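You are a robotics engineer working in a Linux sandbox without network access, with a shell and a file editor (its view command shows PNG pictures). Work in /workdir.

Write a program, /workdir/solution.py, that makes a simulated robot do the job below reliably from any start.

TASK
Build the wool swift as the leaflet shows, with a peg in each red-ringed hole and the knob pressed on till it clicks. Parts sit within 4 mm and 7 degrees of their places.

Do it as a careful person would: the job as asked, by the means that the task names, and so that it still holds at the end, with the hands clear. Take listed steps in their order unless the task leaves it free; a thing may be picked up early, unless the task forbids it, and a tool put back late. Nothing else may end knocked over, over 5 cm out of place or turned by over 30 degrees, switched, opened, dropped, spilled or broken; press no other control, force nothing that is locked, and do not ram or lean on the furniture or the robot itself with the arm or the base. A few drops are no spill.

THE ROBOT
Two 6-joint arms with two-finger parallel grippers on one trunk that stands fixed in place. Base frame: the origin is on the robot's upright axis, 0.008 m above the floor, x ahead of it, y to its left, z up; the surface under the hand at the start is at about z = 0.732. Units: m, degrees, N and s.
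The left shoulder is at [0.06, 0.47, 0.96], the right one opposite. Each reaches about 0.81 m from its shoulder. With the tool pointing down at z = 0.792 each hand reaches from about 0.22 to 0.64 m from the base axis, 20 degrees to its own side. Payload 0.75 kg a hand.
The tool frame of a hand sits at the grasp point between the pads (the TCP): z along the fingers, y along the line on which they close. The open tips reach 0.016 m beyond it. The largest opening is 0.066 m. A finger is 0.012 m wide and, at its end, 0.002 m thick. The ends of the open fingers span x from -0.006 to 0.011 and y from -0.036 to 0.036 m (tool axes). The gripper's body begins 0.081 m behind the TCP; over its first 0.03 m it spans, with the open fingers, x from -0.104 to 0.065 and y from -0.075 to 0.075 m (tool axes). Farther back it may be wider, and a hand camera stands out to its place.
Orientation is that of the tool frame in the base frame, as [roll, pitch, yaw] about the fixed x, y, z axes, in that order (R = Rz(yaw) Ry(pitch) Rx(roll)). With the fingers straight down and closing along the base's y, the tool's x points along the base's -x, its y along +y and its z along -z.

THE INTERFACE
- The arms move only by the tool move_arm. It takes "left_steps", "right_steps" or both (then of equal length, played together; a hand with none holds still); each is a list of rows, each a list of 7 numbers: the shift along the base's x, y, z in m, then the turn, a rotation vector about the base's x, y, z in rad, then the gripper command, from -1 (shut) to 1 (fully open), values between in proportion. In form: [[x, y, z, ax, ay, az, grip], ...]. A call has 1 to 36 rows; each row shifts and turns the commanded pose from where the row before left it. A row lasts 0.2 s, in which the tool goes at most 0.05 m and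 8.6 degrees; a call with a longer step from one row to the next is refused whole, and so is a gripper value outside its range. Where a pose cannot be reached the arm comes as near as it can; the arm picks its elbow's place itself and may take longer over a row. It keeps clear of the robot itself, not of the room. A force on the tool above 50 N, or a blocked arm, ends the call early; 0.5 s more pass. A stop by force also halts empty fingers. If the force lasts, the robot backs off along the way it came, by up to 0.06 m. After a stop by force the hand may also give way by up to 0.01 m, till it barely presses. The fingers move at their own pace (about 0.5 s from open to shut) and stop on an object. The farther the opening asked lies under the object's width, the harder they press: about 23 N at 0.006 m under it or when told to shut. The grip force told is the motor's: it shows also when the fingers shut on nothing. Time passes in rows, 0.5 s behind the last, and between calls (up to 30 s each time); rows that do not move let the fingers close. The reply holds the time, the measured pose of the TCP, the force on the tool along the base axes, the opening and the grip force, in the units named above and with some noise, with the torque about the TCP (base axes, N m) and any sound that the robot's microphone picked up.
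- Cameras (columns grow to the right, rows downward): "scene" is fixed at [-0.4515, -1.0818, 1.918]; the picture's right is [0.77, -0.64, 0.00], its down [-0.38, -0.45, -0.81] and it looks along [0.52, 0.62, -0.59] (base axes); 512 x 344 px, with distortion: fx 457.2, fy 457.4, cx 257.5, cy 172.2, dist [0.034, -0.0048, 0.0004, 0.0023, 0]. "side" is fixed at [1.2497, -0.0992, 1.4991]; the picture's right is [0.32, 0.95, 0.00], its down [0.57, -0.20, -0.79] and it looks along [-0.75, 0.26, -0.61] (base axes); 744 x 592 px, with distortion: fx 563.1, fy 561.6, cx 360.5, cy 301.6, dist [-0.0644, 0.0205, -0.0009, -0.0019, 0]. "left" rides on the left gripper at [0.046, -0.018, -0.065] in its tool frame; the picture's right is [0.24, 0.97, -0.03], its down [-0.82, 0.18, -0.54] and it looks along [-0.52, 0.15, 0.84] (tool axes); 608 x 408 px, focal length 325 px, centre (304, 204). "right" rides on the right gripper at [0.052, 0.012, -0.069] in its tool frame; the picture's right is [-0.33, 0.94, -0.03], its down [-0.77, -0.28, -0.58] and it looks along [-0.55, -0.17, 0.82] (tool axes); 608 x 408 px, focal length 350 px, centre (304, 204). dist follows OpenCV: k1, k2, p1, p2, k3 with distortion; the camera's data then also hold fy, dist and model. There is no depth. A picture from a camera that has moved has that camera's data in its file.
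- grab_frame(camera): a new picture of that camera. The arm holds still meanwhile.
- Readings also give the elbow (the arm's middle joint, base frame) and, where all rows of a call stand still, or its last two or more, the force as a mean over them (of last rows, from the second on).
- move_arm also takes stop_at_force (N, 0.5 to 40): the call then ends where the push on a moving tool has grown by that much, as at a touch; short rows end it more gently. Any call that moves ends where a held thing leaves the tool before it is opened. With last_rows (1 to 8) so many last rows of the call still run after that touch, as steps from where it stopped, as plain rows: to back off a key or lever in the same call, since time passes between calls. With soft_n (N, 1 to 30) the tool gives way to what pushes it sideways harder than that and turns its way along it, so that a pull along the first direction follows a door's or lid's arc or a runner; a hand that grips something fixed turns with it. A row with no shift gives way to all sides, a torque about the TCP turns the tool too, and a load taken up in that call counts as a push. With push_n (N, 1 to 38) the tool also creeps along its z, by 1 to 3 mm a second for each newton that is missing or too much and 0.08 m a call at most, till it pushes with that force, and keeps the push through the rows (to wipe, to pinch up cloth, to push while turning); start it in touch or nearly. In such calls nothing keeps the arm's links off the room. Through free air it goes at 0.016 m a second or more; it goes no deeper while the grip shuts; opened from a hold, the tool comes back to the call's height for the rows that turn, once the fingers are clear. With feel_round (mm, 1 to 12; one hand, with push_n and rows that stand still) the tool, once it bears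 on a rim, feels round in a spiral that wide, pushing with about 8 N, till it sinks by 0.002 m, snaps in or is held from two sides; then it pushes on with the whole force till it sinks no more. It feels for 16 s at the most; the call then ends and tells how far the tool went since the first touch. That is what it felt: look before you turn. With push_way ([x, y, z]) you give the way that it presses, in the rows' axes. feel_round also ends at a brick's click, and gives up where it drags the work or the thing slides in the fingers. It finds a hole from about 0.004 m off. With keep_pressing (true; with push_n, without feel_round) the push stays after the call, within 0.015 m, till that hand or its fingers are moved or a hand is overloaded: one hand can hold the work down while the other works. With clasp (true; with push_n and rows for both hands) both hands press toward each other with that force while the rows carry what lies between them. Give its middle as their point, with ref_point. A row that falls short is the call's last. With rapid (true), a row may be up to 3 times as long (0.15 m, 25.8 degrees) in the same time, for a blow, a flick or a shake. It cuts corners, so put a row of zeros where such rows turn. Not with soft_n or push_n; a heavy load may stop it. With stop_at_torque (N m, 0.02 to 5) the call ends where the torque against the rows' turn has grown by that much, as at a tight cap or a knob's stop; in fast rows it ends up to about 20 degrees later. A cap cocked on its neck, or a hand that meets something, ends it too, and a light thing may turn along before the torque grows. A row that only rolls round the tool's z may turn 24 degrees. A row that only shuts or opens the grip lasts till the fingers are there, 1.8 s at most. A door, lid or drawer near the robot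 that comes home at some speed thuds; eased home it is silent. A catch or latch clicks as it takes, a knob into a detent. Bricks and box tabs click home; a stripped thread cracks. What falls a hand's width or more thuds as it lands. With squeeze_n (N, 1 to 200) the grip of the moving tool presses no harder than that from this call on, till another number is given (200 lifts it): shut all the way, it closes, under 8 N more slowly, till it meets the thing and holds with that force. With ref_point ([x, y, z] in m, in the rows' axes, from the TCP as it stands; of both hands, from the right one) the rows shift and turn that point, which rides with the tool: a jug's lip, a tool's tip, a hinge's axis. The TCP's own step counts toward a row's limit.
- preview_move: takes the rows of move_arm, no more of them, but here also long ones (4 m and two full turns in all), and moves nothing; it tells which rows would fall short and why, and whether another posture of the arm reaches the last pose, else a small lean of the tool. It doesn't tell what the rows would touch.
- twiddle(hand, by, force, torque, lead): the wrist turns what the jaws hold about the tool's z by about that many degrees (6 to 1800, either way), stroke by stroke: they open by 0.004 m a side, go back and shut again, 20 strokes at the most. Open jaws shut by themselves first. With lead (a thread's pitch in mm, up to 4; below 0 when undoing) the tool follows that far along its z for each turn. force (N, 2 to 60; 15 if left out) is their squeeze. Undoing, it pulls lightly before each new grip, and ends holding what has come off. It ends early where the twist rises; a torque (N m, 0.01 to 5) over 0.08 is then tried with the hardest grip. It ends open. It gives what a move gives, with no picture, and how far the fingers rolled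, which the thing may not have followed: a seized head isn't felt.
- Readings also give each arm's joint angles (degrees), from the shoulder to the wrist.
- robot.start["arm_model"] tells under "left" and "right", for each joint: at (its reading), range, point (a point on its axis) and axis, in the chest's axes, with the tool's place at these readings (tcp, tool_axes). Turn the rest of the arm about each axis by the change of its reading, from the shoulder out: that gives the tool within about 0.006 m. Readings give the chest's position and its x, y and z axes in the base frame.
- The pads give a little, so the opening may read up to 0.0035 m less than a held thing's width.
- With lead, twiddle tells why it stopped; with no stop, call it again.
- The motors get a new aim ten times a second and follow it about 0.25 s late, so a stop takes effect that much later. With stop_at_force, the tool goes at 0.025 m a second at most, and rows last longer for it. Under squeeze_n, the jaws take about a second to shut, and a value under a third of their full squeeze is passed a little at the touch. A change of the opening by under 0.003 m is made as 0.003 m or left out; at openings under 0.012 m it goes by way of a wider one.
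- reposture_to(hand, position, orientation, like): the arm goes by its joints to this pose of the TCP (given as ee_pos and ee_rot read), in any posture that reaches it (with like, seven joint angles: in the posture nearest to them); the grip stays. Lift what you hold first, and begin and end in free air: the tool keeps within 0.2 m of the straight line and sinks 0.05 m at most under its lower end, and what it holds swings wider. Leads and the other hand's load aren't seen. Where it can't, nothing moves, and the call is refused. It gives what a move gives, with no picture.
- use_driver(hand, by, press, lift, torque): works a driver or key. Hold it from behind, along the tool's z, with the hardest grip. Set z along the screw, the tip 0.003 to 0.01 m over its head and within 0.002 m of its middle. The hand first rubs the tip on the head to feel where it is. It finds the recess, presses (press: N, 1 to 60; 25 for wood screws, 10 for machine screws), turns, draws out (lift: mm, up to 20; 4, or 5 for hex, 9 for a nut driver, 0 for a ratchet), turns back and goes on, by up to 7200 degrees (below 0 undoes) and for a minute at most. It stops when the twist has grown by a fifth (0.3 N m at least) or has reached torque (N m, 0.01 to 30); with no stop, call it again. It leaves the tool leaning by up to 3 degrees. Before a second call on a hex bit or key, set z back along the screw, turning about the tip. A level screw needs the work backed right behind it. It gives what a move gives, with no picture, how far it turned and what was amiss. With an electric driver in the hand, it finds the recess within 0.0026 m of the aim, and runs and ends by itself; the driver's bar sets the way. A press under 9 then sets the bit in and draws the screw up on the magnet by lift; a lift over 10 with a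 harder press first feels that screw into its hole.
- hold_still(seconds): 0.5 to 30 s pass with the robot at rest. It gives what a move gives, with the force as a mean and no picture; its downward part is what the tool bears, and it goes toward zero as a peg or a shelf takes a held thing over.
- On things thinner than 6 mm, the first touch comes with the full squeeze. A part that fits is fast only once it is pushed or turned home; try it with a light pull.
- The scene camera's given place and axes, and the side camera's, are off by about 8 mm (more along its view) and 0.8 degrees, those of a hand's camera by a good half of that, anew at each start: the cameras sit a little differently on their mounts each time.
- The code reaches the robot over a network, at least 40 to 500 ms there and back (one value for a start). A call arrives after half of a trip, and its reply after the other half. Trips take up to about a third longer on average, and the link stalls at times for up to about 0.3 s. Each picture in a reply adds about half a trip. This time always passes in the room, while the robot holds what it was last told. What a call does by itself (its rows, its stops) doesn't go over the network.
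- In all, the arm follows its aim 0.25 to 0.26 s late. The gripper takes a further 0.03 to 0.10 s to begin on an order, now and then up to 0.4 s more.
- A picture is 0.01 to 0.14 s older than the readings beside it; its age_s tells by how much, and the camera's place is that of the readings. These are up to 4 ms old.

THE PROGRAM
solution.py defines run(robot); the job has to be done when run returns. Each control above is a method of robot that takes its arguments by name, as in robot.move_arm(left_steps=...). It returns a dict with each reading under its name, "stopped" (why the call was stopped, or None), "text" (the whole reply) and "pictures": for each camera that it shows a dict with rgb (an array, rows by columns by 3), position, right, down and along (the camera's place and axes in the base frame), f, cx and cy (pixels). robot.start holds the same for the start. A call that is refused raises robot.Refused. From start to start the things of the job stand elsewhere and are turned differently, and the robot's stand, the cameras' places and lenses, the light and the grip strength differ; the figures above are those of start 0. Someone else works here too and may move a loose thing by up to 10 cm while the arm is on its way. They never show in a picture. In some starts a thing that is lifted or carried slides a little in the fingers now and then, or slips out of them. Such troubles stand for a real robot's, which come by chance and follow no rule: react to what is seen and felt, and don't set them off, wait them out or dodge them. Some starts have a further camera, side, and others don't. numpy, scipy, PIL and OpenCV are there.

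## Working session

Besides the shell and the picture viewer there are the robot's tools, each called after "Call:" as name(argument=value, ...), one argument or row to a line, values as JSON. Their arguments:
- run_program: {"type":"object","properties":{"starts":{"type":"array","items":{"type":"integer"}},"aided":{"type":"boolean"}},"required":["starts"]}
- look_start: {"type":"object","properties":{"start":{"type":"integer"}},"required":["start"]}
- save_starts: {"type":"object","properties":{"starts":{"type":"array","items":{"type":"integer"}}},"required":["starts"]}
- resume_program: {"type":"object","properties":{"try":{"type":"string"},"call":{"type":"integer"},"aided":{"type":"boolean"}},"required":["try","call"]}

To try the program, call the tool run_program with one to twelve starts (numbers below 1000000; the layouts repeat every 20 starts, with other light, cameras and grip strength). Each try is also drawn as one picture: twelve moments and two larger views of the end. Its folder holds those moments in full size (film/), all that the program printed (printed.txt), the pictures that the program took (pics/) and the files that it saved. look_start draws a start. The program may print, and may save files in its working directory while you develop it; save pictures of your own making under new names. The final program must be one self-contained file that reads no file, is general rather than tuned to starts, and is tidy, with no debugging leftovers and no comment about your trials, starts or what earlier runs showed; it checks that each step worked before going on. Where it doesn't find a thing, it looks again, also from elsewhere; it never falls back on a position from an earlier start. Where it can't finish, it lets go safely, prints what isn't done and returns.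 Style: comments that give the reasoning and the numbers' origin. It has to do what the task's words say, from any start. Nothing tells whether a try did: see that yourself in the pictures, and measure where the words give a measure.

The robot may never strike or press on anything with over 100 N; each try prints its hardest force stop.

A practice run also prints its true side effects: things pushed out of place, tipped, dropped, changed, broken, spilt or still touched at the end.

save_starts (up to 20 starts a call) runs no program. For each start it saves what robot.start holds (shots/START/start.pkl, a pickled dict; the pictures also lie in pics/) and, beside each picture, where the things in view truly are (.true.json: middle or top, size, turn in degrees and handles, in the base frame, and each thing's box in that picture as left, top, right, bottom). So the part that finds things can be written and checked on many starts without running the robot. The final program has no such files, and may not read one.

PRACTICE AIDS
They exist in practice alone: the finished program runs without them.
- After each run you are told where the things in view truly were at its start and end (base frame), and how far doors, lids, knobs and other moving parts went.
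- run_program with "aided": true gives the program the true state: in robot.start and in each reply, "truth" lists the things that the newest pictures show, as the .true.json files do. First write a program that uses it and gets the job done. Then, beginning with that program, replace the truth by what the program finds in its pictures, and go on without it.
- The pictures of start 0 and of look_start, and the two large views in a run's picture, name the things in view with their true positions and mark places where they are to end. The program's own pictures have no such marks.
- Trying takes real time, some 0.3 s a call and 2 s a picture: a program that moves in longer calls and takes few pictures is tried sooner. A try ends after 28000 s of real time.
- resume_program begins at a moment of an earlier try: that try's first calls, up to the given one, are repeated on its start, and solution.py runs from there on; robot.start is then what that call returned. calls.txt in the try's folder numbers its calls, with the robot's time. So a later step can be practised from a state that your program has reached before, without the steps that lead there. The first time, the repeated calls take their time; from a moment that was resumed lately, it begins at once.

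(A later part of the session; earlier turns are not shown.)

```bash
cd /workdir; mkdir -p v; cat > tools.py <<'E'
import pickle,json,glob,cv2,numpy as np
def load(i): return pickle.load(open(f'shots/{i}/start.pkl','rb'))
def truth(i):
    out=[]
    for f in sorted(glob.glob(f'shots/{i}/pics/*.true.json')):
        for t in json.load(open(f))['things']:
            if not any(o['name']==t['name'] and o['centre']==t['centre'] for o in out): out.append(t)
    return out
def save(n,im): cv2.imwrite(n,cv2.cvtColor(np.ascontiguousarray(im),cv2.COLOR_RGB2BGR))
def grid(ims,c):
    h=max(i.shape[0] for i in ims);w=max(i.shape[1] for i in ims)
    r=(len(ims)+c-1)//c
    o=np.zeros((r*h,c*w,3),np.uint8)
    for k,i in enumerate(ims): o[k//c*h:k//c*h+i.shape[0],k%c*w:k%c*w+i.shape[1]]=i
    return o
E
python3 -c "
from tools import *
for i in range(20):
    s=load(i)
    print('==',i,{c:(p['rgb'].shape[:2],p['f']) for c,p in s['pictures'].items()},s['left_ee_pos'],s['right_ee_pos'],s['pictures']['scene']['position'])
    for t in truth(i):
        if 'size' in t: print('   ',t['name'],t['centre'],t['size'],t['yaw'],t['tilt'],t['foot_top_z'])
ims=[load(i)['pictures']['scene']['rgb'] for i in range(20)]
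save('v/sc0.png',grid(ims[:9],3));save('v/sc1.png',grid(ims[9:],3))
im=ims[0][55:160,225:320]
save('v/leaf.png',cv2.resize(im,None,fx=8,fy=8,interpolation=cv2.INTER_CUBIC))
"
```

```text
== 0 {'scene': ((344, 512), 457.2), 'right': ((408, 608), 349.8), 'left': ((408, 608), 324.9), 'side': ((592, 744), 563.1)} [0.2863, 0.0471, 1.057] [0.4283, -0.3117, 0.9934] [-0.4515 -1.0818  1.918 ]
    swift foot [0.421, -0.043, 0.753] [0.211, 0.034, 0.023] -8.0 0 [0.741, 0.764]
    cross foot [0.384, 0.237, 0.753] [0.211, 0.034, 0.023] 170.0 0 [0.741, 0.764]
    steel spindle [0.339, -0.23, 0.774] [0.01, 0.01, 0.066] 174.0 0 [0.741, 0.807]
    nylon bush [0.373, -0.31, 0.749] [0.036, 0.036, 0.015] -36.0 0 [0.741, 0.756]
    swift arm [0.35, 0.335, 0.751] [0.321, 0.029, 0.019] -161.0 0 [0.741, 0.76]
    swift arm [0.366, 0.427, 0.751] [0.321, 0.029, 0.019] -162.0 0 [0.741, 0.76]
    skein peg [0.456, -0.244, 0.794] [0.018, 0.018, 0.104] -178.0 0 [0.742, 0.847]
    skein peg [0.532, -0.237, 0.794] [0.018, 0.018, 0.104] 43.0 0 [0.742, 0.847]
    skein peg [0.462, -0.31, 0.794] [0.018, 0.018, 0.104] -59.0 0 [0.742, 0.847]
    skein peg [0.538, -0.304, 0.794] [0.018, 0.018, 0.104] 146.0 0 [0.742, 0.847]
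    red knob [0.577, -0.16, 0.753] [0.029, 0.029, 0.024] 172.0 0 [0.741, 0.765]
    green work board [0.389, 0.02, 0.747] [0.843, 0.345, 0.031] -85.0 0 [0.732, 0.762]
== 1 {'scene': ((344, 512), 466.4), 'right': ((408, 608), 299.2), 'left': ((408, 608), 355.9), 'side': ((592, 744), 692.9)} [0.3518, 0.0357, 1.0073] [0.3391, -0.2455, 1.089] [-0.0635 -0.6046  1.999 ]
    swift foot [0.387, 0.004, 0.767] [0.211, 0.035, 0.023] -119.0 0 [0.756, 0.779]
    cross foot [0.462, 0.272, 0.767] [0.211, 0.035, 0.023] -166.0 0 [0.756, 0.779]
    steel spindle [0.407, -0.227, 0.789] [0.01, 0.01, 0.066] 38.0 0 [0.756, 0.822]
    nylon bush [0.595, -0.186, 0.764] [0.036, 0.036, 0.015] 86.0 0 [0.756, 0.771]
    swift arm [0.432, 0.322, 0.766] [0.321, 0.029, 0.019] -167.0 0 [0.756, 0.775]
    swift arm [0.388, 0.442, 0.766] [0.321, 0.029, 0.019] 173.0 0 [0.756, 0.775]
    skein peg [0.55, -0.226, 0.809] [0.018, 0.018, 0.104] -83.0 0 [0.757, 0.861]
    skein peg [0.626, -0.217, 0.809] [0.018, 0.018, 0.104] -19.0 0 [0.757, 0.861]
    skein peg [0.558, -0.293, 0.809] [0.018, 0.018, 0.104] 66.0 0 [0.757, 0.861]
    skein peg [0.629, -0.313, 0.808] [0.018, 0.018, 0.104] -146.0 0 [0.756, 0.86]
    red knob [0.436, -0.316, 0.768] [0.029, 0.029, 0.024] 59.0 0 [0.756, 0.78]
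    green work board [0.476, 0.036, 0.762] [0.843, 0.345, 0.031] -83.0 0 [0.746, 0.777]
== 2 {'scene': ((344, 512), 386.1), 'right': ((408, 608), 303.6), 'left': ((408, 608), 329.4), 'side': ((592, 744), 798.0)} [0.3263, 0.1375, 1.0235] [0.2669, -0.1143, 1.0801] [1.1584 0.3054 1.7024]
    swift foot [0.355, 0.055, 0.768] [0.211, 0.035, 0.023] 168.0 0 [0.757, 0.78]
    cross foot [0.458, 0.347, 0.768] [0.211, 0.035, 0.023] 171.0 0 [0.757, 0.78]
    steel spindle [0.318, -0.099, 0.79] [0.01, 0.01, 0.066] -156.0 0 [0.757, 0.823]
    nylon bush [0.474, -0.289, 0.764] [0.036, 0.036, 0.015] -100.0 0 [0.757, 0.772]
    swift arm [0.45, 0.453, 0.766] [0.322, 0.029, 0.019] 0.0 0 [0.757, 0.776]
    swift arm [0.489, 0.579, 0.757] [0.322, 0.029, 0.019] 177.0 0 [0.747, 0.766]
    skein peg [0.456, -0.137, 0.81] [0.018, 0.018, 0.105] 135.0 0 [0.758, 0.862]
    skein peg [0.533, -0.136, 0.81] [0.018, 0.018, 0.105] -111.0 0 [0.758, 0.862]
    skein peg [0.456, -0.204, 0.81] [0.018, 0.018, 0.105] -53.0 0 [0.758, 0.862]
    skein peg [0.533, -0.203, 0.81] [0.018, 0.018, 0.105] 119.0 0 [0.758, 0.862]
    red knob [0.422, -0.101, 0.769] [0.029, 0.029, 0.024] -46.0 0 [0.757, 0.781]
    green work board [0.411, 0.132, 0.763] [0.845, 0.346, 0.031] -90.0 0 [0.747, 0.778]
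== 3 {'scene': ((344, 512), 471.0), 'right': ((408, 608), 298.1), 'left': ((408, 608), 330.3), 'side': ((592, 744), 587.9)} [0.3403, 0.0997, 1.0304] [0.3497, -0.2302, 1.0624] [ 0.0492 -0.8522  1.8904]
    swift foot [0.563, 0.009, 0.755] [0.213, 0.035, 0.023] 145.0 0 [0.744, 0.767]
    cross foot [0.498, 0.273, 0.755] [0.213, 0.035, 0.023] -175.0 0 [0.744, 0.767]
    steel spindle [0.379, -0.213, 0.777] [0.01, 0.01, 0.067] 147.0 0 [0.744, 0.81]
    nylon bush [0.495, -0.376, 0.751] [0.037, 0.037, 0.015] 51.0 0 [0.744, 0.759]
    swift arm [0.487, 0.32, 0.753] [0.324, 0.029, 0.019] -174.0 0 [0.744, 0.763]
    swift arm [0.508, 0.47, 0.751] [0.324, 0.029, 0.019] 172.0 13 [0.734, 0.768]
    skein peg [0.519, -0.24, 0.797] [0.018, 0.018, 0.106] 158.0 0 [0.745, 0.85]
    skein peg [0.596, -0.242, 0.797] [0.018, 0.018, 0.106] 77.0 0 [0.745, 0.85]
    skein peg [0.517, -0.308, 0.797] [0.018, 0.018, 0.106] 49.0 0 [0.745, 0.85]
    skein peg [0.594, -0.31, 0.797] [0.018, 0.018, 0.106] 68.0 0 [0.745, 0.85]
    red knob [0.424, -0.122, 0.756] [0.029, 0.029, 0.024] 52.0 0 [0.744, 0.768]
    green work board [0.483, 0.032, 0.749] [0.852, 0.349, 0.031] -92.0 0 [0.734, 0.765]
== 4 {'scene': ((344, 512), 405.8), 'right': ((408, 608), 345.2), 'left': ((408, 608), 330.1), 'side': ((592, 744), 506.2)} [0.3441, 0.0825, 0.9742] [0.2514, -0.7745, 1.0522] [-0.135  -0.9795  2.0343]
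    swift foot [0.554, -0.016, 0.769] [0.211, 0.035, 0.023] -21.0 0 [0.757, 0.78]
    cross foot [0.499, 0.15, 0.769] [0.211, 0.035, 0.023] -163.0 0 [0.757, 0.78]
    steel spindle [0.414, -0.301, 0.791] [0.01, 0.01, 0.066] -48.0 0 [0.757, 0.824]
    nylon bush [0.469, -0.184, 0.765] [0.037, 0.037, 0.015] -95.0 0 [0.757, 0.773]
    swift arm [0.549, 0.344, 0.767] [0.322, 0.029, 0.019] -164.0 0 [0.757, 0.777]
    swift arm [0.517, 0.247, 0.767] [0.322, 0.029, 0.019] 177.0 0 [0.757, 0.777]
    skein peg [0.528, -0.331, 0.811] [0.018, 0.018, 0.105] -93.0 0 [0.758, 0.863]
    skein peg [0.605, -0.336, 0.811] [0.018, 0.018, 0.105] -93.0 0 [0.758, 0.863]
    skein peg [0.524, -0.398, 0.811] [0.018, 0.018, 0.105] 13.0 0 [0.758, 0.863]
    skein peg [0.601, -0.403, 0.811] [0.018, 0.018, 0.105] -3.0 0 [0.758, 0.863]
    red knob [0.5, -0.253, 0.769] [0.029, 0.029, 0.024] -30.0 0 [0.757, 0.781]
    green work board [0.5, -0.06, 0.763] [0.846, 0.346, 0.031] -93.0 0 [0.748, 0.779]
== 5 {'scene': ((344, 512), 414.0), 'right': ((408, 608), 352.3), 'left': ((408, 608), 317.7), 'side': ((592, 744), 790.1)} [0.337, 0.1094, 0.9917] [0.3192, -0.7248, 1.0083] [-0.0567  0.4996  1.8197]
    swift foot [0.526, 0.096, 0.765] [0.208, 0.034, 0.023] -13.0 0 [0.753, 0.776]
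    cross foot [0.482, 0.346, 0.765] [0.208, 0.034, 0.023] 11.0 0 [0.753, 0.776]
    steel spindle [0.395, -0.188, 0.786] [0.009, 0.009, 0.065] -29.0 0 [0.753, 0.819]
    nylon bush [0.452, -0.14, 0.761] [0.036, 0.036, 0.015] -161.0 0 [0.753, 0.769]
    swift arm [0.483, 0.499, 0.753] [0.317, 0.028, 0.019] -179.0 0 [0.744, 0.763]
    swift arm [0.506, 0.41, 0.763] [0.317, 0.028, 0.019] -169.0 0 [0.753, 0.772]
    skein peg [0.508, -0.214, 0.806] [0.018, 0.018, 0.103] 41.0 0 [0.754, 0.858]
    skein peg [0.584, -0.216, 0.806] [0.018, 0.018, 0.103] -99.0 0 [0.754, 0.858]
    skein peg [0.507, -0.281, 0.806] [0.018, 0.018, 0.103] 174.0 0 [0.754, 0.858]
    skein peg [0.582, -0.283, 0.806] [0.018, 0.018, 0.103] -140.0 0 [0.754, 0.858]
    red knob [0.38, -0.103, 0.765] [0.028, 0.028, 0.024] -138.0 0 [0.753, 0.777]
    green work board [0.472, 0.052, 0.759] [0.833, 0.341, 0.03] -91.0 0 [0.744, 0.774]
== 6 {'scene': ((344, 512), 326.1), 'right': ((408, 608), 339.2), 'left': ((408, 608), 332.3), 'side': ((592, 744), 741.6)} [0.3504, 0.0485, 0.9561] [0.4163, -0.3391, 1.0527] [ 0.199  -0.6809  1.6579]
    swift foot [0.411, 0.025, 0.751] [0.208, 0.034, 0.023] 178.0 0 [0.74, 0.763]
    cross foot [0.475, 0.211, 0.751] [0.208, 0.034, 0.023] 170.0 0 [0.74, 0.763]
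    steel spindle [0.377, -0.273, 0.772] [0.009, 0.009, 0.065] 95.0 0 [0.74, 0.805]
    nylon bush [0.533, -0.227, 0.747] [0.036, 0.036, 0.015] 141.0 0 [0.74, 0.755]
    swift arm [0.482, 0.266, 0.749] [0.317, 0.028, 0.019] 168.0 0 [0.74, 0.759]
    swift arm [0.497, 0.401, 0.749] [0.317, 0.028, 0.019] -10.0 0 [0.74, 0.759]
    skein peg [0.491, -0.28, 0.792] [0.018, 0.018, 0.103] -78.0 0 [0.741, 0.844]
    skein peg [0.569, -0.262, 0.791] [0.018, 0.018, 0.103] 14.0 0 [0.74, 0.843]
    skein peg [0.486, -0.346, 0.792] [0.018, 0.018, 0.103] -94.0 0 [0.741, 0.844]
    skein peg [0.561, -0.352, 0.792] [0.018, 0.018, 0.103] 134.0 0 [0.741, 0.844]
    red knob [0.361, -0.437, 0.742] [0.028, 0.028, 0.024] -84.0 0 [0.73, 0.754]
    green work board [0.468, -0.012, 0.745] [0.834, 0.341, 0.03] -94.0 0 [0.73, 0.761]
== 7 {'scene': ((344, 512), 461.8), 'right': ((408, 608), 342.5), 'left': ((408, 608), 311.9), 'side': ((592, 744), 790.1)} [0.3409, 0.0965, 1.0363] [0.2908, -0.7503, 1.0112] [ 0.2079 -1.0223  1.6424]
    swift foot [0.341, 0.112, 0.76] [0.206, 0.034, 0.023] -132.0 0 [0.749, 0.772]
    cross foot [0.416, 0.254, 0.76] [0.206, 0.034, 0.023] 179.0 0 [0.749, 0.772]
    steel spindle [0.399, -0.211, 0.782] [0.009, 0.009, 0.065] -4.0 0 [0.749, 0.814]
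    nylon bush [0.46, -0.355, 0.757] [0.036, 0.036, 0.015] 39.0 0 [0.749, 0.764]
    swift arm [0.417, 0.308, 0.759] [0.314, 0.028, 0.019] -176.0 0 [0.749, 0.768]
    swift arm [0.49, 0.432, 0.757] [0.314, 0.028, 0.019] 172.0 10 [0.74, 0.775]
    skein peg [0.496, -0.251, 0.801] [0.018, 0.018, 0.102] 154.0 0 [0.75, 0.852]
    skein peg [0.571, -0.246, 0.801] [0.018, 0.018, 0.102] -86.0 0 [0.75, 0.852]
    skein peg [0.501, -0.316, 0.801] [0.018, 0.018, 0.102] -86.0 0 [0.75, 0.852]
    skein peg [0.575, -0.311, 0.801] [0.018, 0.018, 0.102] -32.0 0 [0.75, 0.852]
    red knob [0.319, -0.131, 0.761] [0.028, 0.028, 0.023] 56.0 0 [0.749, 0.773]
    green work board [0.437, 0.009, 0.755] [0.825, 0.338, 0.03] -86.0 0 [0.74, 0.77]
== 8 {'scene': ((344, 512), 384.6), 'right': ((408, 608), 344.2), 'left': ((408, 608), 343.0), 'side': ((592, 744), 790.1)} [0.3531, 0.0282, 0.9705] [0.3521, -0.3852, 1.0303] [1.3422 0.0351 1.6107]
    swift foot [0.478, -0.116, 0.766] [0.22, 0.036, 0.024] -142.0 0 [0.754, 0.778]
    cross foot [0.521, 0.15, 0.766] [0.22, 0.036, 0.024] -172.0 0 [0.754, 0.778]
    steel spindle [0.434, -0.296, 0.789] [0.01, 0.01, 0.069] 9.0 0 [0.754, 0.823]
    nylon bush [0.517, -0.262, 0.762] [0.038, 0.038, 0.016] 125.0 0 [0.754, 0.77]
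    swift arm [0.537, 0.334, 0.764] [0.335, 0.03, 0.02] -4.0 0 [0.754, 0.774]
    swift arm [0.536, 0.219, 0.764] [0.335, 0.03, 0.02] -178.0 0 [0.754, 0.774]
    skein peg [0.552, -0.354, 0.81] [0.019, 0.019, 0.109] 116.0 0 [0.755, 0.864]
    skein peg [0.632, -0.358, 0.81] [0.019, 0.019, 0.109] -31.0 0 [0.755, 0.864]
    skein peg [0.549, -0.423, 0.81] [0.019, 0.019, 0.109] -108.0 0 [0.755, 0.864]
    skein peg [0.628, -0.428, 0.81] [0.019, 0.019, 0.109] -153.0 0 [0.755, 0.864]
    red knob [0.494, -0.483, 0.767] [0.03, 0.03, 0.025] -65.0 0 [0.754, 0.779]
    green work board [0.522, -0.072, 0.76] [0.879, 0.36, 0.032] -93.0 0 [0.744, 0.776]
== 9 {'scene': ((344, 512), 327.7), 'right': ((408, 608), 340.3), 'left': ((408, 608), 312.9), 'side': ((592, 744), 745.6)} [0.3433, 0.0849, 1.022] [0.2963, -0.7463, 1.028] [0.463  0.6394 1.8688]
    swift foot [0.595, 0.136, 0.759] [0.209, 0.034, 0.023] 32.0 0 [0.748, 0.771]
    cross foot [0.544, 0.267, 0.759] [0.209, 0.034, 0.023] -5.0 0 [0.748, 0.771]
    steel spindle [0.457, -0.237, 0.781] [0.009, 0.009, 0.066] -116.0 0 [0.748, 0.814]
    nylon bush [0.676, -0.125, 0.756] [0.036, 0.036, 0.015] 159.0 0 [0.748, 0.763]
    swift arm [0.539, 0.401, 0.758] [0.318, 0.028, 0.019] -1.0 0 [0.748, 0.767]
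    swift arm [0.564, 0.341, 0.758] [0.318, 0.028, 0.019] 176.0 0 [0.748, 0.767]
    skein peg [0.554, -0.242, 0.8] [0.018, 0.018, 0.103] -101.0 0 [0.748, 0.852]
    skein peg [0.657, -0.239, 0.801] [0.018, 0.018, 0.103] 132.0 0 [0.749, 0.853]
    skein peg [0.58, -0.303, 0.801] [0.018, 0.018, 0.103] -91.0 0 [0.749, 0.853]
    skein peg [0.655, -0.305, 0.801] [0.018, 0.018, 0.103] -91.0 0 [0.749, 0.853]
    red knob [0.527, -0.33, 0.76] [0.028, 0.028, 0.024] -18.0 0 [0.748, 0.772]
    green work board [0.545, 0.03, 0.754] [0.836, 0.342, 0.03] -91.0 0 [0.739, 0.769]
== 10 {'scene': ((344, 512), 335.3), 'right': ((408, 608), 305.0), 'left': ((408, 608), 318.3), 'side': ((592, 744), 592.2)} [0.3155, 0.1621, 1.0744] [0.3305, -0.1267, 1.053] [ 0.3335 -0.4727  1.7773]
    swift foot [0.501, 0.102, 0.759] [0.204, 0.033, 0.022] -136.0 0 [0.748, 0.77]
    cross foot [0.414, 0.36, 0.759] [0.204, 0.033, 0.022] -13.0 0 [0.748, 0.77]
    steel spindle [0.39, -0.109, 0.78] [0.009, 0.009, 0.064] 86.0 0 [0.748, 0.812]
    nylon bush [0.529, -0.063, 0.755] [0.035, 0.035, 0.015] -177.0 0 [0.748, 0.763]
    swift arm [0.412, 0.428, 0.757] [0.311, 0.028, 0.019] 175.0 0 [0.748, 0.766]
    swift arm [0.391, 0.515, 0.757] [0.311, 0.028, 0.019] -175.0 0 [0.748, 0.766]
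    skein peg [0.504, -0.121, 0.799] [0.018, 0.018, 0.101] -60.0 0 [0.749, 0.85]
    skein peg [0.577, -0.114, 0.799] [0.018, 0.018, 0.101] 106.0 0 [0.749, 0.85]
    skein peg [0.51, -0.186, 0.799] [0.018, 0.018, 0.101] -134.0 0 [0.749, 0.85]
    skein peg [0.573, -0.206, 0.798] [0.018, 0.018, 0.101] 35.0 0 [0.748, 0.849]
    red knob [0.578, -0.311, 0.75] [0.028, 0.028, 0.023] 177.0 0 [0.738, 0.762]
    green work board [0.436, 0.133, 0.753] [0.816, 0.334, 0.03] -84.0 0 [0.738, 0.768]
== 11 {'scene': ((344, 512), 381.3), 'right': ((408, 608), 366.6), 'left': ((408, 608), 325.5), 'side': ((592, 744), 798.0)} [0.3307, 0.1273, 1.0551] [0.3641, -0.2053, 1.018] [ 0.995  -0.1301  1.6411]
    swift foot [0.484, 0.023, 0.763] [0.204, 0.033, 0.022] -112.0 0 [0.752, 0.774]
    cross foot [0.378, 0.357, 0.763] [0.204, 0.033, 0.022] -177.0 0 [0.752, 0.774]
    steel spindle [0.325, -0.114, 0.783] [0.009, 0.009, 0.064] 49.0 0 [0.752, 0.815]
    nylon bush [0.543, -0.06, 0.759] [0.035, 0.035, 0.015] -49.0 0 [0.752, 0.766]
    swift arm [0.378, 0.412, 0.761] [0.31, 0.028, 0.019] 179.0 0 [0.752, 0.77]
    swift arm [0.347, 0.579, 0.758] [0.31, 0.028, 0.019] 49.0 3 [0.742, 0.774]
    skein peg [0.437, -0.13, 0.803] [0.018, 0.018, 0.101] -86.0 0 [0.752, 0.853]
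    skein peg [0.511, -0.125, 0.803] [0.018, 0.018, 0.101] 23.0 0 [0.752, 0.853]
    skein peg [0.441, -0.195, 0.803] [0.018, 0.018, 0.101] -71.0 0 [0.752, 0.853]
    skein peg [0.515, -0.19, 0.803] [0.018, 0.018, 0.101] 155.0 0 [0.752, 0.853]
    red knob [0.29, -0.039, 0.763] [0.028, 0.028, 0.023] 24.0 0 [0.752, 0.775]
    green work board [0.379, 0.126, 0.757] [0.814, 0.333, 0.03] -86.0 0 [0.742, 0.772]
== 12 {'scene': ((344, 512), 480.5), 'right': ((408, 608), 317.4), 'left': ((408, 608), 319.9), 'side': ((592, 744), 599.8)} [0.3473, 0.0678, 0.9731] [0.3437, -0.2389, 1.0695] [ 0.9226 -0.8383  1.8532]
    swift foot [0.348, 0.038, 0.767] [0.211, 0.035, 0.023] 85.0 0 [0.755, 0.779]
    cross foot [0.488, 0.252, 0.767] [0.211, 0.035, 0.023] 172.0 0 [0.755, 0.779]
    steel spindle [0.398, -0.225, 0.789] [0.01, 0.01, 0.066] -70.0 0 [0.755, 0.822]
    nylon bush [0.449, -0.165, 0.763] [0.036, 0.036, 0.015] 112.0 0 [0.755, 0.771]
    swift arm [0.485, 0.323, 0.765] [0.322, 0.029, 0.019] 170.0 0 [0.755, 0.775]
    swift arm [0.548, 0.433, 0.765] [0.322, 0.029, 0.019] 4.0 0 [0.755, 0.775]
    skein peg [0.513, -0.25, 0.809] [0.018, 0.018, 0.105] -90.0 0 [0.756, 0.861]
    skein peg [0.59, -0.25, 0.809] [0.018, 0.018, 0.105] -161.0 0 [0.756, 0.861]
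    skein peg [0.513, -0.317, 0.809] [0.018, 0.018, 0.105] -90.0 0 [0.756, 0.861]
    skein peg [0.59, -0.318, 0.809] [0.018, 0.018, 0.105] -180.0 0 [0.756, 0.861]
    red knob [0.466, -0.222, 0.767] [0.029, 0.029, 0.024] 89.0 0 [0.755, 0.78]
    green work board [0.471, 0.019, 0.761] [0.845, 0.346, 0.031] -90.0 0 [0.746, 0.777]
== 13 {'scene': ((344, 512), 475.7), 'right': ((408, 608), 359.1), 'left': ((408, 608), 347.7), 'side': ((592, 744), 528.6)} [0.3776, 0.1794, 1.0014] [0.3748, -0.1843, 0.9864] [ 0.0938 -0.8596  1.6825]
    swift foot [0.424, 0.102, 0.757] [0.22, 0.036, 0.024] -1.0 0 [0.745, 0.769]
    cross foot [0.466, 0.363, 0.757] [0.22, 0.036, 0.024] -10.0 0 [0.745, 0.769]
    steel spindle [0.421, -0.128, 0.78] [0.01, 0.01, 0.069] 35.0 0 [0.745, 0.814]
    nylon bush [0.613, -0.003, 0.753] [0.038, 0.038, 0.016] -148.0 0 [0.745, 0.761]
    swift arm [0.505, 0.429, 0.755] [0.334, 0.03, 0.02] -1.0 0 [0.745, 0.765]
    swift arm [0.516, 0.565, 0.755] [0.334, 0.03, 0.02] 162.0 0 [0.745, 0.765]
    skein peg [0.515, -0.162, 0.8] [0.019, 0.019, 0.109] -122.0 0 [0.745, 0.854]
    skein peg [0.621, -0.153, 0.801] [0.019, 0.019, 0.109] -71.0 0 [0.746, 0.855]
    skein peg [0.541, -0.223, 0.801] [0.019, 0.019, 0.109] -20.0 0 [0.746, 0.855]
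    skein peg [0.621, -0.223, 0.801] [0.019, 0.019, 0.109] 52.0 0 [0.746, 0.855]
    red knob [0.533, -0.096, 0.758] [0.03, 0.03, 0.025] -80.0 0 [0.745, 0.77]
    green work board [0.497, 0.126, 0.751] [0.878, 0.359, 0.032] -90.0 0 [0.735, 0.767]
== 14 {'scene': ((344, 512), 359.3), 'right': ((408, 608), 357.3), 'left': ((408, 608), 359.7), 'side': ((592, 744), 554.8)} [0.343, 0.0879, 1.0299] [0.3714, -0.1923, 0.9906] [ 0.3154 -0.4839  1.6966]
    swift foot [0.491, 0.09, 0.758] [0.208, 0.034, 0.023] 90.0 0 [0.747, 0.77]
    cross foot [0.43, 0.293, 0.758] [0.208, 0.034, 0.023] 177.0 0 [0.747, 0.77]
    steel spindle [0.412, -0.184, 0.78] [0.009, 0.009, 0.065] -103.0 0 [0.747, 0.812]
    nylon bush [0.447, -0.151, 0.755] [0.036, 0.036, 0.015] -89.0 0 [0.747, 0.762]
    swift arm [0.478, 0.35, 0.757] [0.317, 0.028, 0.019] 166.0 0 [0.747, 0.766]
    swift arm [0.569, 0.5, 0.754] [0.317, 0.028, 0.019] 22.0 5 [0.738, 0.77]
    skein peg [0.525, -0.212, 0.8] [0.018, 0.018, 0.103] -92.0 0 [0.748, 0.851]
    skein peg [0.6, -0.215, 0.8] [0.018, 0.018, 0.103] 5.0 0 [0.748, 0.851]
    skein peg [0.522, -0.279, 0.8] [0.018, 0.018, 0.103] -92.0 0 [0.748, 0.851]
    skein peg [0.598, -0.282, 0.8] [0.018, 0.018, 0.103] -92.0 0 [0.748, 0.851]
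    red knob [0.601, -0.133, 0.759] [0.028, 0.028, 0.024] 130.0 0 [0.747, 0.771]
    green work board [0.492, 0.054, 0.753] [0.834, 0.341, 0.03] -92.0 0 [0.738, 0.768]
== 15 {'scene': ((344, 512), 384.1), 'right': ((408, 608), 347.8), 'left': ((408, 608), 335.1), 'side': ((592, 744), 814.0)} [0.3537, 0.0236, 1.0103] [0.3944, -0.328, 1.0421] [ 1.2126 -0.2977  1.6898]
    swift foot [0.46, -0.06, 0.763] [0.217, 0.036, 0.024] 24.0 0 [0.751, 0.775]
    cross foot [0.55, 0.204, 0.763] [0.217, 0.036, 0.024] -166.0 0 [0.751, 0.775]
    steel spindle [0.435, -0.259, 0.785] [0.01, 0.01, 0.068] 131.0 0 [0.751, 0.819]
    nylon bush [0.628, -0.231, 0.759] [0.038, 0.038, 0.016] 82.0 0 [0.751, 0.767]
    swift arm [0.586, 0.282, 0.761] [0.331, 0.03, 0.02] -171.0 0 [0.751, 0.771]
    swift arm [0.639, 0.389, 0.761] [0.331, 0.03, 0.02] -172.0 0 [0.751, 0.771]
    skein peg [0.574, -0.296, 0.806] [0.019, 0.019, 0.108] -177.0 0 [0.752, 0.86]
    skein peg [0.653, -0.3, 0.806] [0.019, 0.019, 0.108] 92.0 0 [0.752, 0.86]
    skein peg [0.57, -0.365, 0.806] [0.019, 0.019, 0.108] 149.0 0 [0.752, 0.86]
    skein peg [0.649, -0.369, 0.806] [0.019, 0.019, 0.108] -94.0 0 [0.752, 0.86]
    red knob [0.508, -0.389, 0.763] [0.03, 0.03, 0.025] -128.0 0 [0.751, 0.776]
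    green work board [0.547, -0.017, 0.757] [0.869, 0.356, 0.032] -94.0 0 [0.741, 0.773]
== 16 {'scene': ((344, 512), 329.6), 'right': ((408, 608), 351.4), 'left': ((408, 608), 359.5), 'side': ((592, 744), 585.8)} [0.2897, -0.0145, 0.9679] [0.3483, -0.4339, 1.0126] [0.4616 0.5212 1.7721]
    swift foot [0.462, -0.069, 0.764] [0.21, 0.034, 0.023] 73.0 0 [0.752, 0.775]
    cross foot [0.493, 0.144, 0.764] [0.21, 0.034, 0.023] -16.0 0 [0.752, 0.775]
    steel spindle [0.385, -0.334, 0.785] [0.01, 0.01, 0.066] 82.0 0 [0.752, 0.818]
    nylon bush [0.32, -0.388, 0.76] [0.036, 0.036, 0.015] -118.0 0 [0.752, 0.768]
    swift arm [0.5, 0.216, 0.762] [0.319, 0.029, 0.019] -8.0 0 [0.752, 0.771]
    swift arm [0.607, 0.324, 0.758] [0.319, 0.029, 0.019] -9.0 26 [0.743, 0.773]
    skein peg [0.497, -0.37, 0.805] [0.018, 0.018, 0.104] -137.0 0 [0.753, 0.857]
    skein peg [0.572, -0.378, 0.805] [0.018, 0.018, 0.104] 23.0 0 [0.753, 0.857]
    skein peg [0.489, -0.436, 0.805] [0.018, 0.018, 0.104] 29.0 0 [0.753, 0.857]
    skein peg [0.565, -0.444, 0.805] [0.018, 0.018, 0.104] 27.0 0 [0.753, 0.857]
    red knob [0.492, -0.54, 0.755] [0.029, 0.029, 0.024] -165.0 0 [0.743, 0.767]
    green work board [0.483, -0.1, 0.758] [0.839, 0.343, 0.031] -96.0 0 [0.743, 0.773]
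== 17 {'scene': ((344, 512), 471.0), 'right': ((408, 608), 345.9), 'left': ((408, 608), 345.9), 'side': ((592, 744), 644.6)} [0.3531, 0.0212, 0.9748] [0.3752, -0.3365, 1.0552] [-0.2182  0.756   1.9703]
    swift foot [0.462, 0.069, 0.771] [0.215, 0.035, 0.023] 42.0 0 [0.759, 0.783]
    cross foot [0.444, 0.252, 0.771] [0.215, 0.035, 0.023] -177.0 0 [0.759, 0.783]
    steel spindle [0.29, -0.268, 0.793] [0.01, 0.01, 0.067] 48.0 0 [0.759, 0.827]
    nylon bush [0.278, -0.15, 0.767] [0.037, 0.037, 0.016] 66.0 0 [0.759, 0.775]
    swift arm [0.394, 0.442, 0.759] [0.328, 0.029, 0.02] 1.0 0 [0.749, 0.769]
    swift arm [0.495, 0.358, 0.769] [0.328, 0.029, 0.02] 170.0 0 [0.759, 0.779]
    skein peg [0.43, -0.284, 0.814] [0.019, 0.019, 0.107] 101.0 0 [0.76, 0.867]
    skein peg [0.508, -0.285, 0.814] [0.019, 0.019, 0.107] -174.0 0 [0.76, 0.867]
    skein peg [0.429, -0.353, 0.814] [0.019, 0.019, 0.107] -135.0 0 [0.76, 0.867]
    skein peg [0.507, -0.354, 0.814] [0.019, 0.019, 0.107] -2.0 0 [0.76, 0.867]
    red knob [0.364, -0.409, 0.771] [0.029, 0.029, 0.024] -50.0 0 [0.759, 0.784]
    green work board [0.39, -0.01, 0.765] [0.861, 0.352, 0.031] -91.0 0 [0.749, 0.781]
== 18 {'scene': ((344, 512), 413.5), 'right': ((408, 608), 333.2), 'left': ((408, 608), 316.1), 'side': ((592, 744), 790.1)} [0.3492, 0.0557, 0.9654] [0.4079, -0.3724, 1.0506] [1.4077 0.3304 1.4446]
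    swift foot [0.41, -0.007, 0.76] [0.213, 0.035, 0.023] -17.0 0 [0.749, 0.772]
    cross foot [0.542, 0.267, 0.76] [0.213, 0.035, 0.023] 0.0 0 [0.749, 0.772]
    steel spindle [0.441, -0.243, 0.782] [0.01, 0.01, 0.067] 55.0 0 [0.749, 0.815]
    nylon bush [0.405, -0.326, 0.756] [0.037, 0.037, 0.015] -99.0 0 [0.749, 0.764]
    swift arm [0.467, 0.33, 0.758] [0.324, 0.029, 0.019] -166.0 0 [0.749, 0.768]
    swift arm [0.457, 0.45, 0.756] [0.324, 0.029, 0.019] -159.0 7 [0.739, 0.773]
    skein peg [0.559, -0.257, 0.802] [0.018, 0.018, 0.105] -45.0 0 [0.75, 0.855]
    skein peg [0.636, -0.251, 0.802] [0.018, 0.018, 0.105] 132.0 0 [0.75, 0.855]
    skein peg [0.565, -0.325, 0.802] [0.018, 0.018, 0.105] -15.0 0 [0.75, 0.855]
    skein peg [0.642, -0.319, 0.802] [0.018, 0.018, 0.105] 113.0 0 [0.75, 0.855]
    red knob [0.482, -0.44, 0.753] [0.029, 0.029, 0.024] 2.0 90 [0.733, 0.773]
    green work board [0.493, 0.009, 0.754] [0.851, 0.348, 0.031] -85.0 0 [0.739, 0.77]
== 19 {'scene': ((344, 512), 383.9), 'right': ((408, 608), 298.6), 'left': ((408, 608), 315.5), 'side': ((592, 744), 616.8)} [0.3411, 0.0932, 0.9673] [0.3517, -0.2267, 1.0717] [-0.268   0.6705  1.4811]
    swift foot [0.457, 0.122, 0.762] [0.208, 0.034, 0.023] -99.0 0 [0.751, 0.773]
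    cross foot [0.328, 0.325, 0.762] [0.208, 0.034, 0.023] -179.0 0 [0.751, 0.773]
    steel spindle [0.3, -0.164, 0.783] [0.009, 0.009, 0.065] -123.0 0 [0.751, 0.816]
    nylon bush [0.344, -0.119, 0.758] [0.036, 0.036, 0.015] -168.0 0 [0.751, 0.766]
    swift arm [0.347, 0.405, 0.76] [0.317, 0.028, 0.019] 167.0 0 [0.751, 0.77]
    swift arm [0.369, 0.538, 0.757] [0.317, 0.028, 0.019] -155.0 5 [0.741, 0.772]
    skein peg [0.415, -0.18, 0.803] [0.018, 0.018, 0.103] -121.0 0 [0.752, 0.855]
    skein peg [0.491, -0.174, 0.803] [0.018, 0.018, 0.103] -86.0 0 [0.752, 0.855]
    skein peg [0.42, -0.246, 0.803] [0.018, 0.018, 0.103] 74.0 0 [0.752, 0.855]
    skein peg [0.496, -0.24, 0.803] [0.018, 0.018, 0.103] 16.0 0 [0.752, 0.855]
    red knob [0.324, -0.355, 0.753] [0.028, 0.028, 0.024] -78.0 0 [0.741, 0.765]
    green work board [0.353, 0.082, 0.756] [0.833, 0.341, 0.03] -86.0 0 [0.741, 0.771]
```

View /workdir/v/sc0.png

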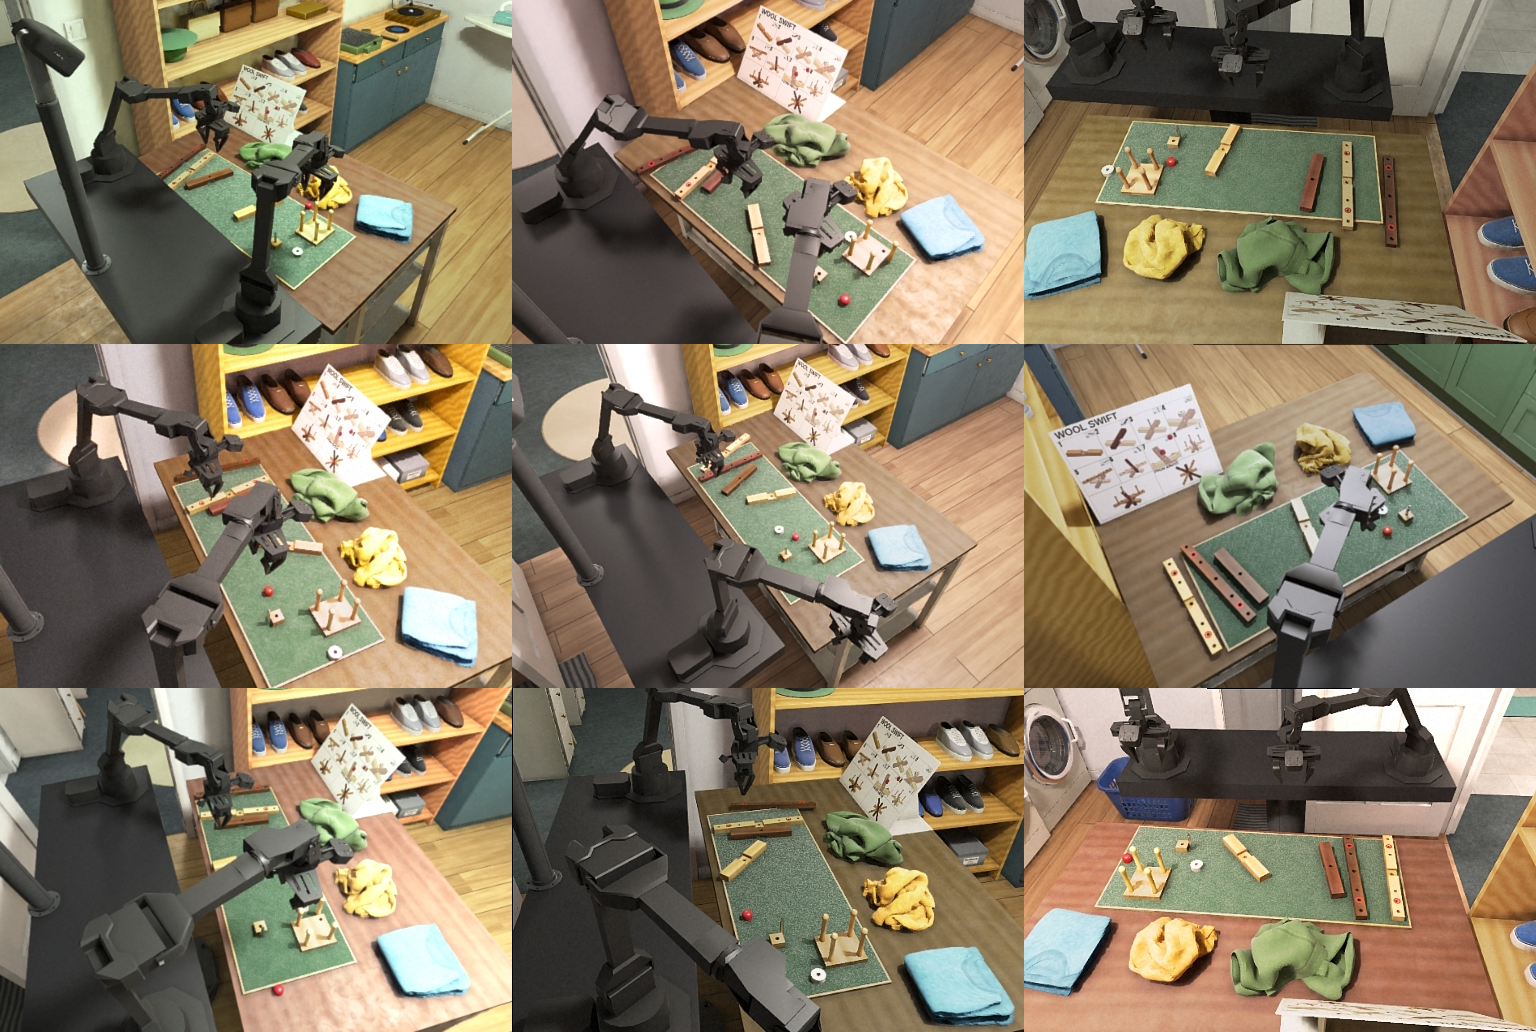

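View /workdir/v/leaf.png

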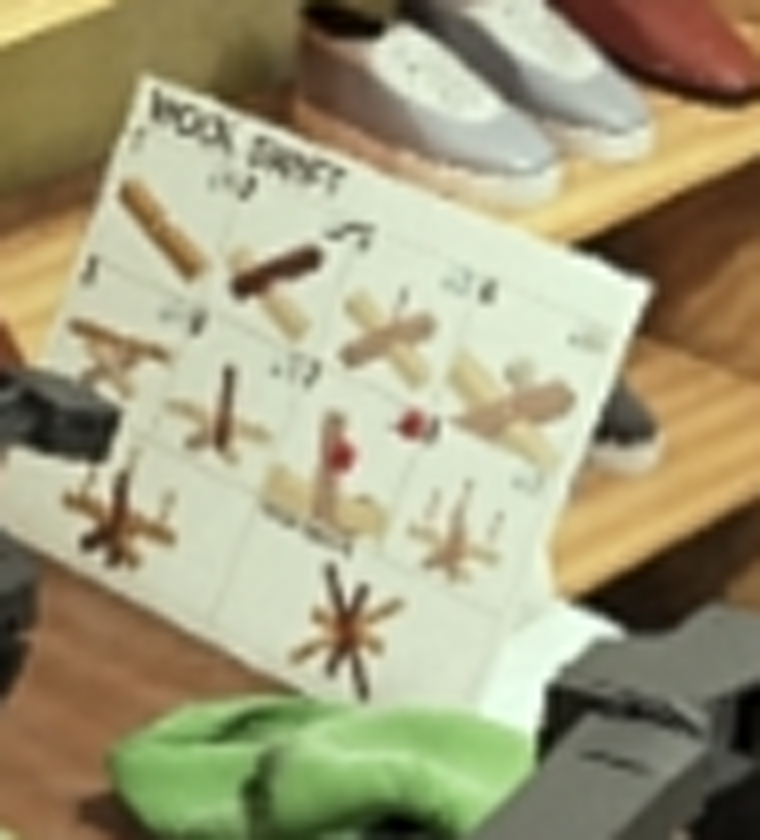

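```bash
cd /workdir; python3 -c "
from tools import *
ims=[load(i)['pictures']['side']['rgb'] for i in [1,2,5,8]]
save('v/a.png',grid(ims,2))
"
```

```text
(no output)
```

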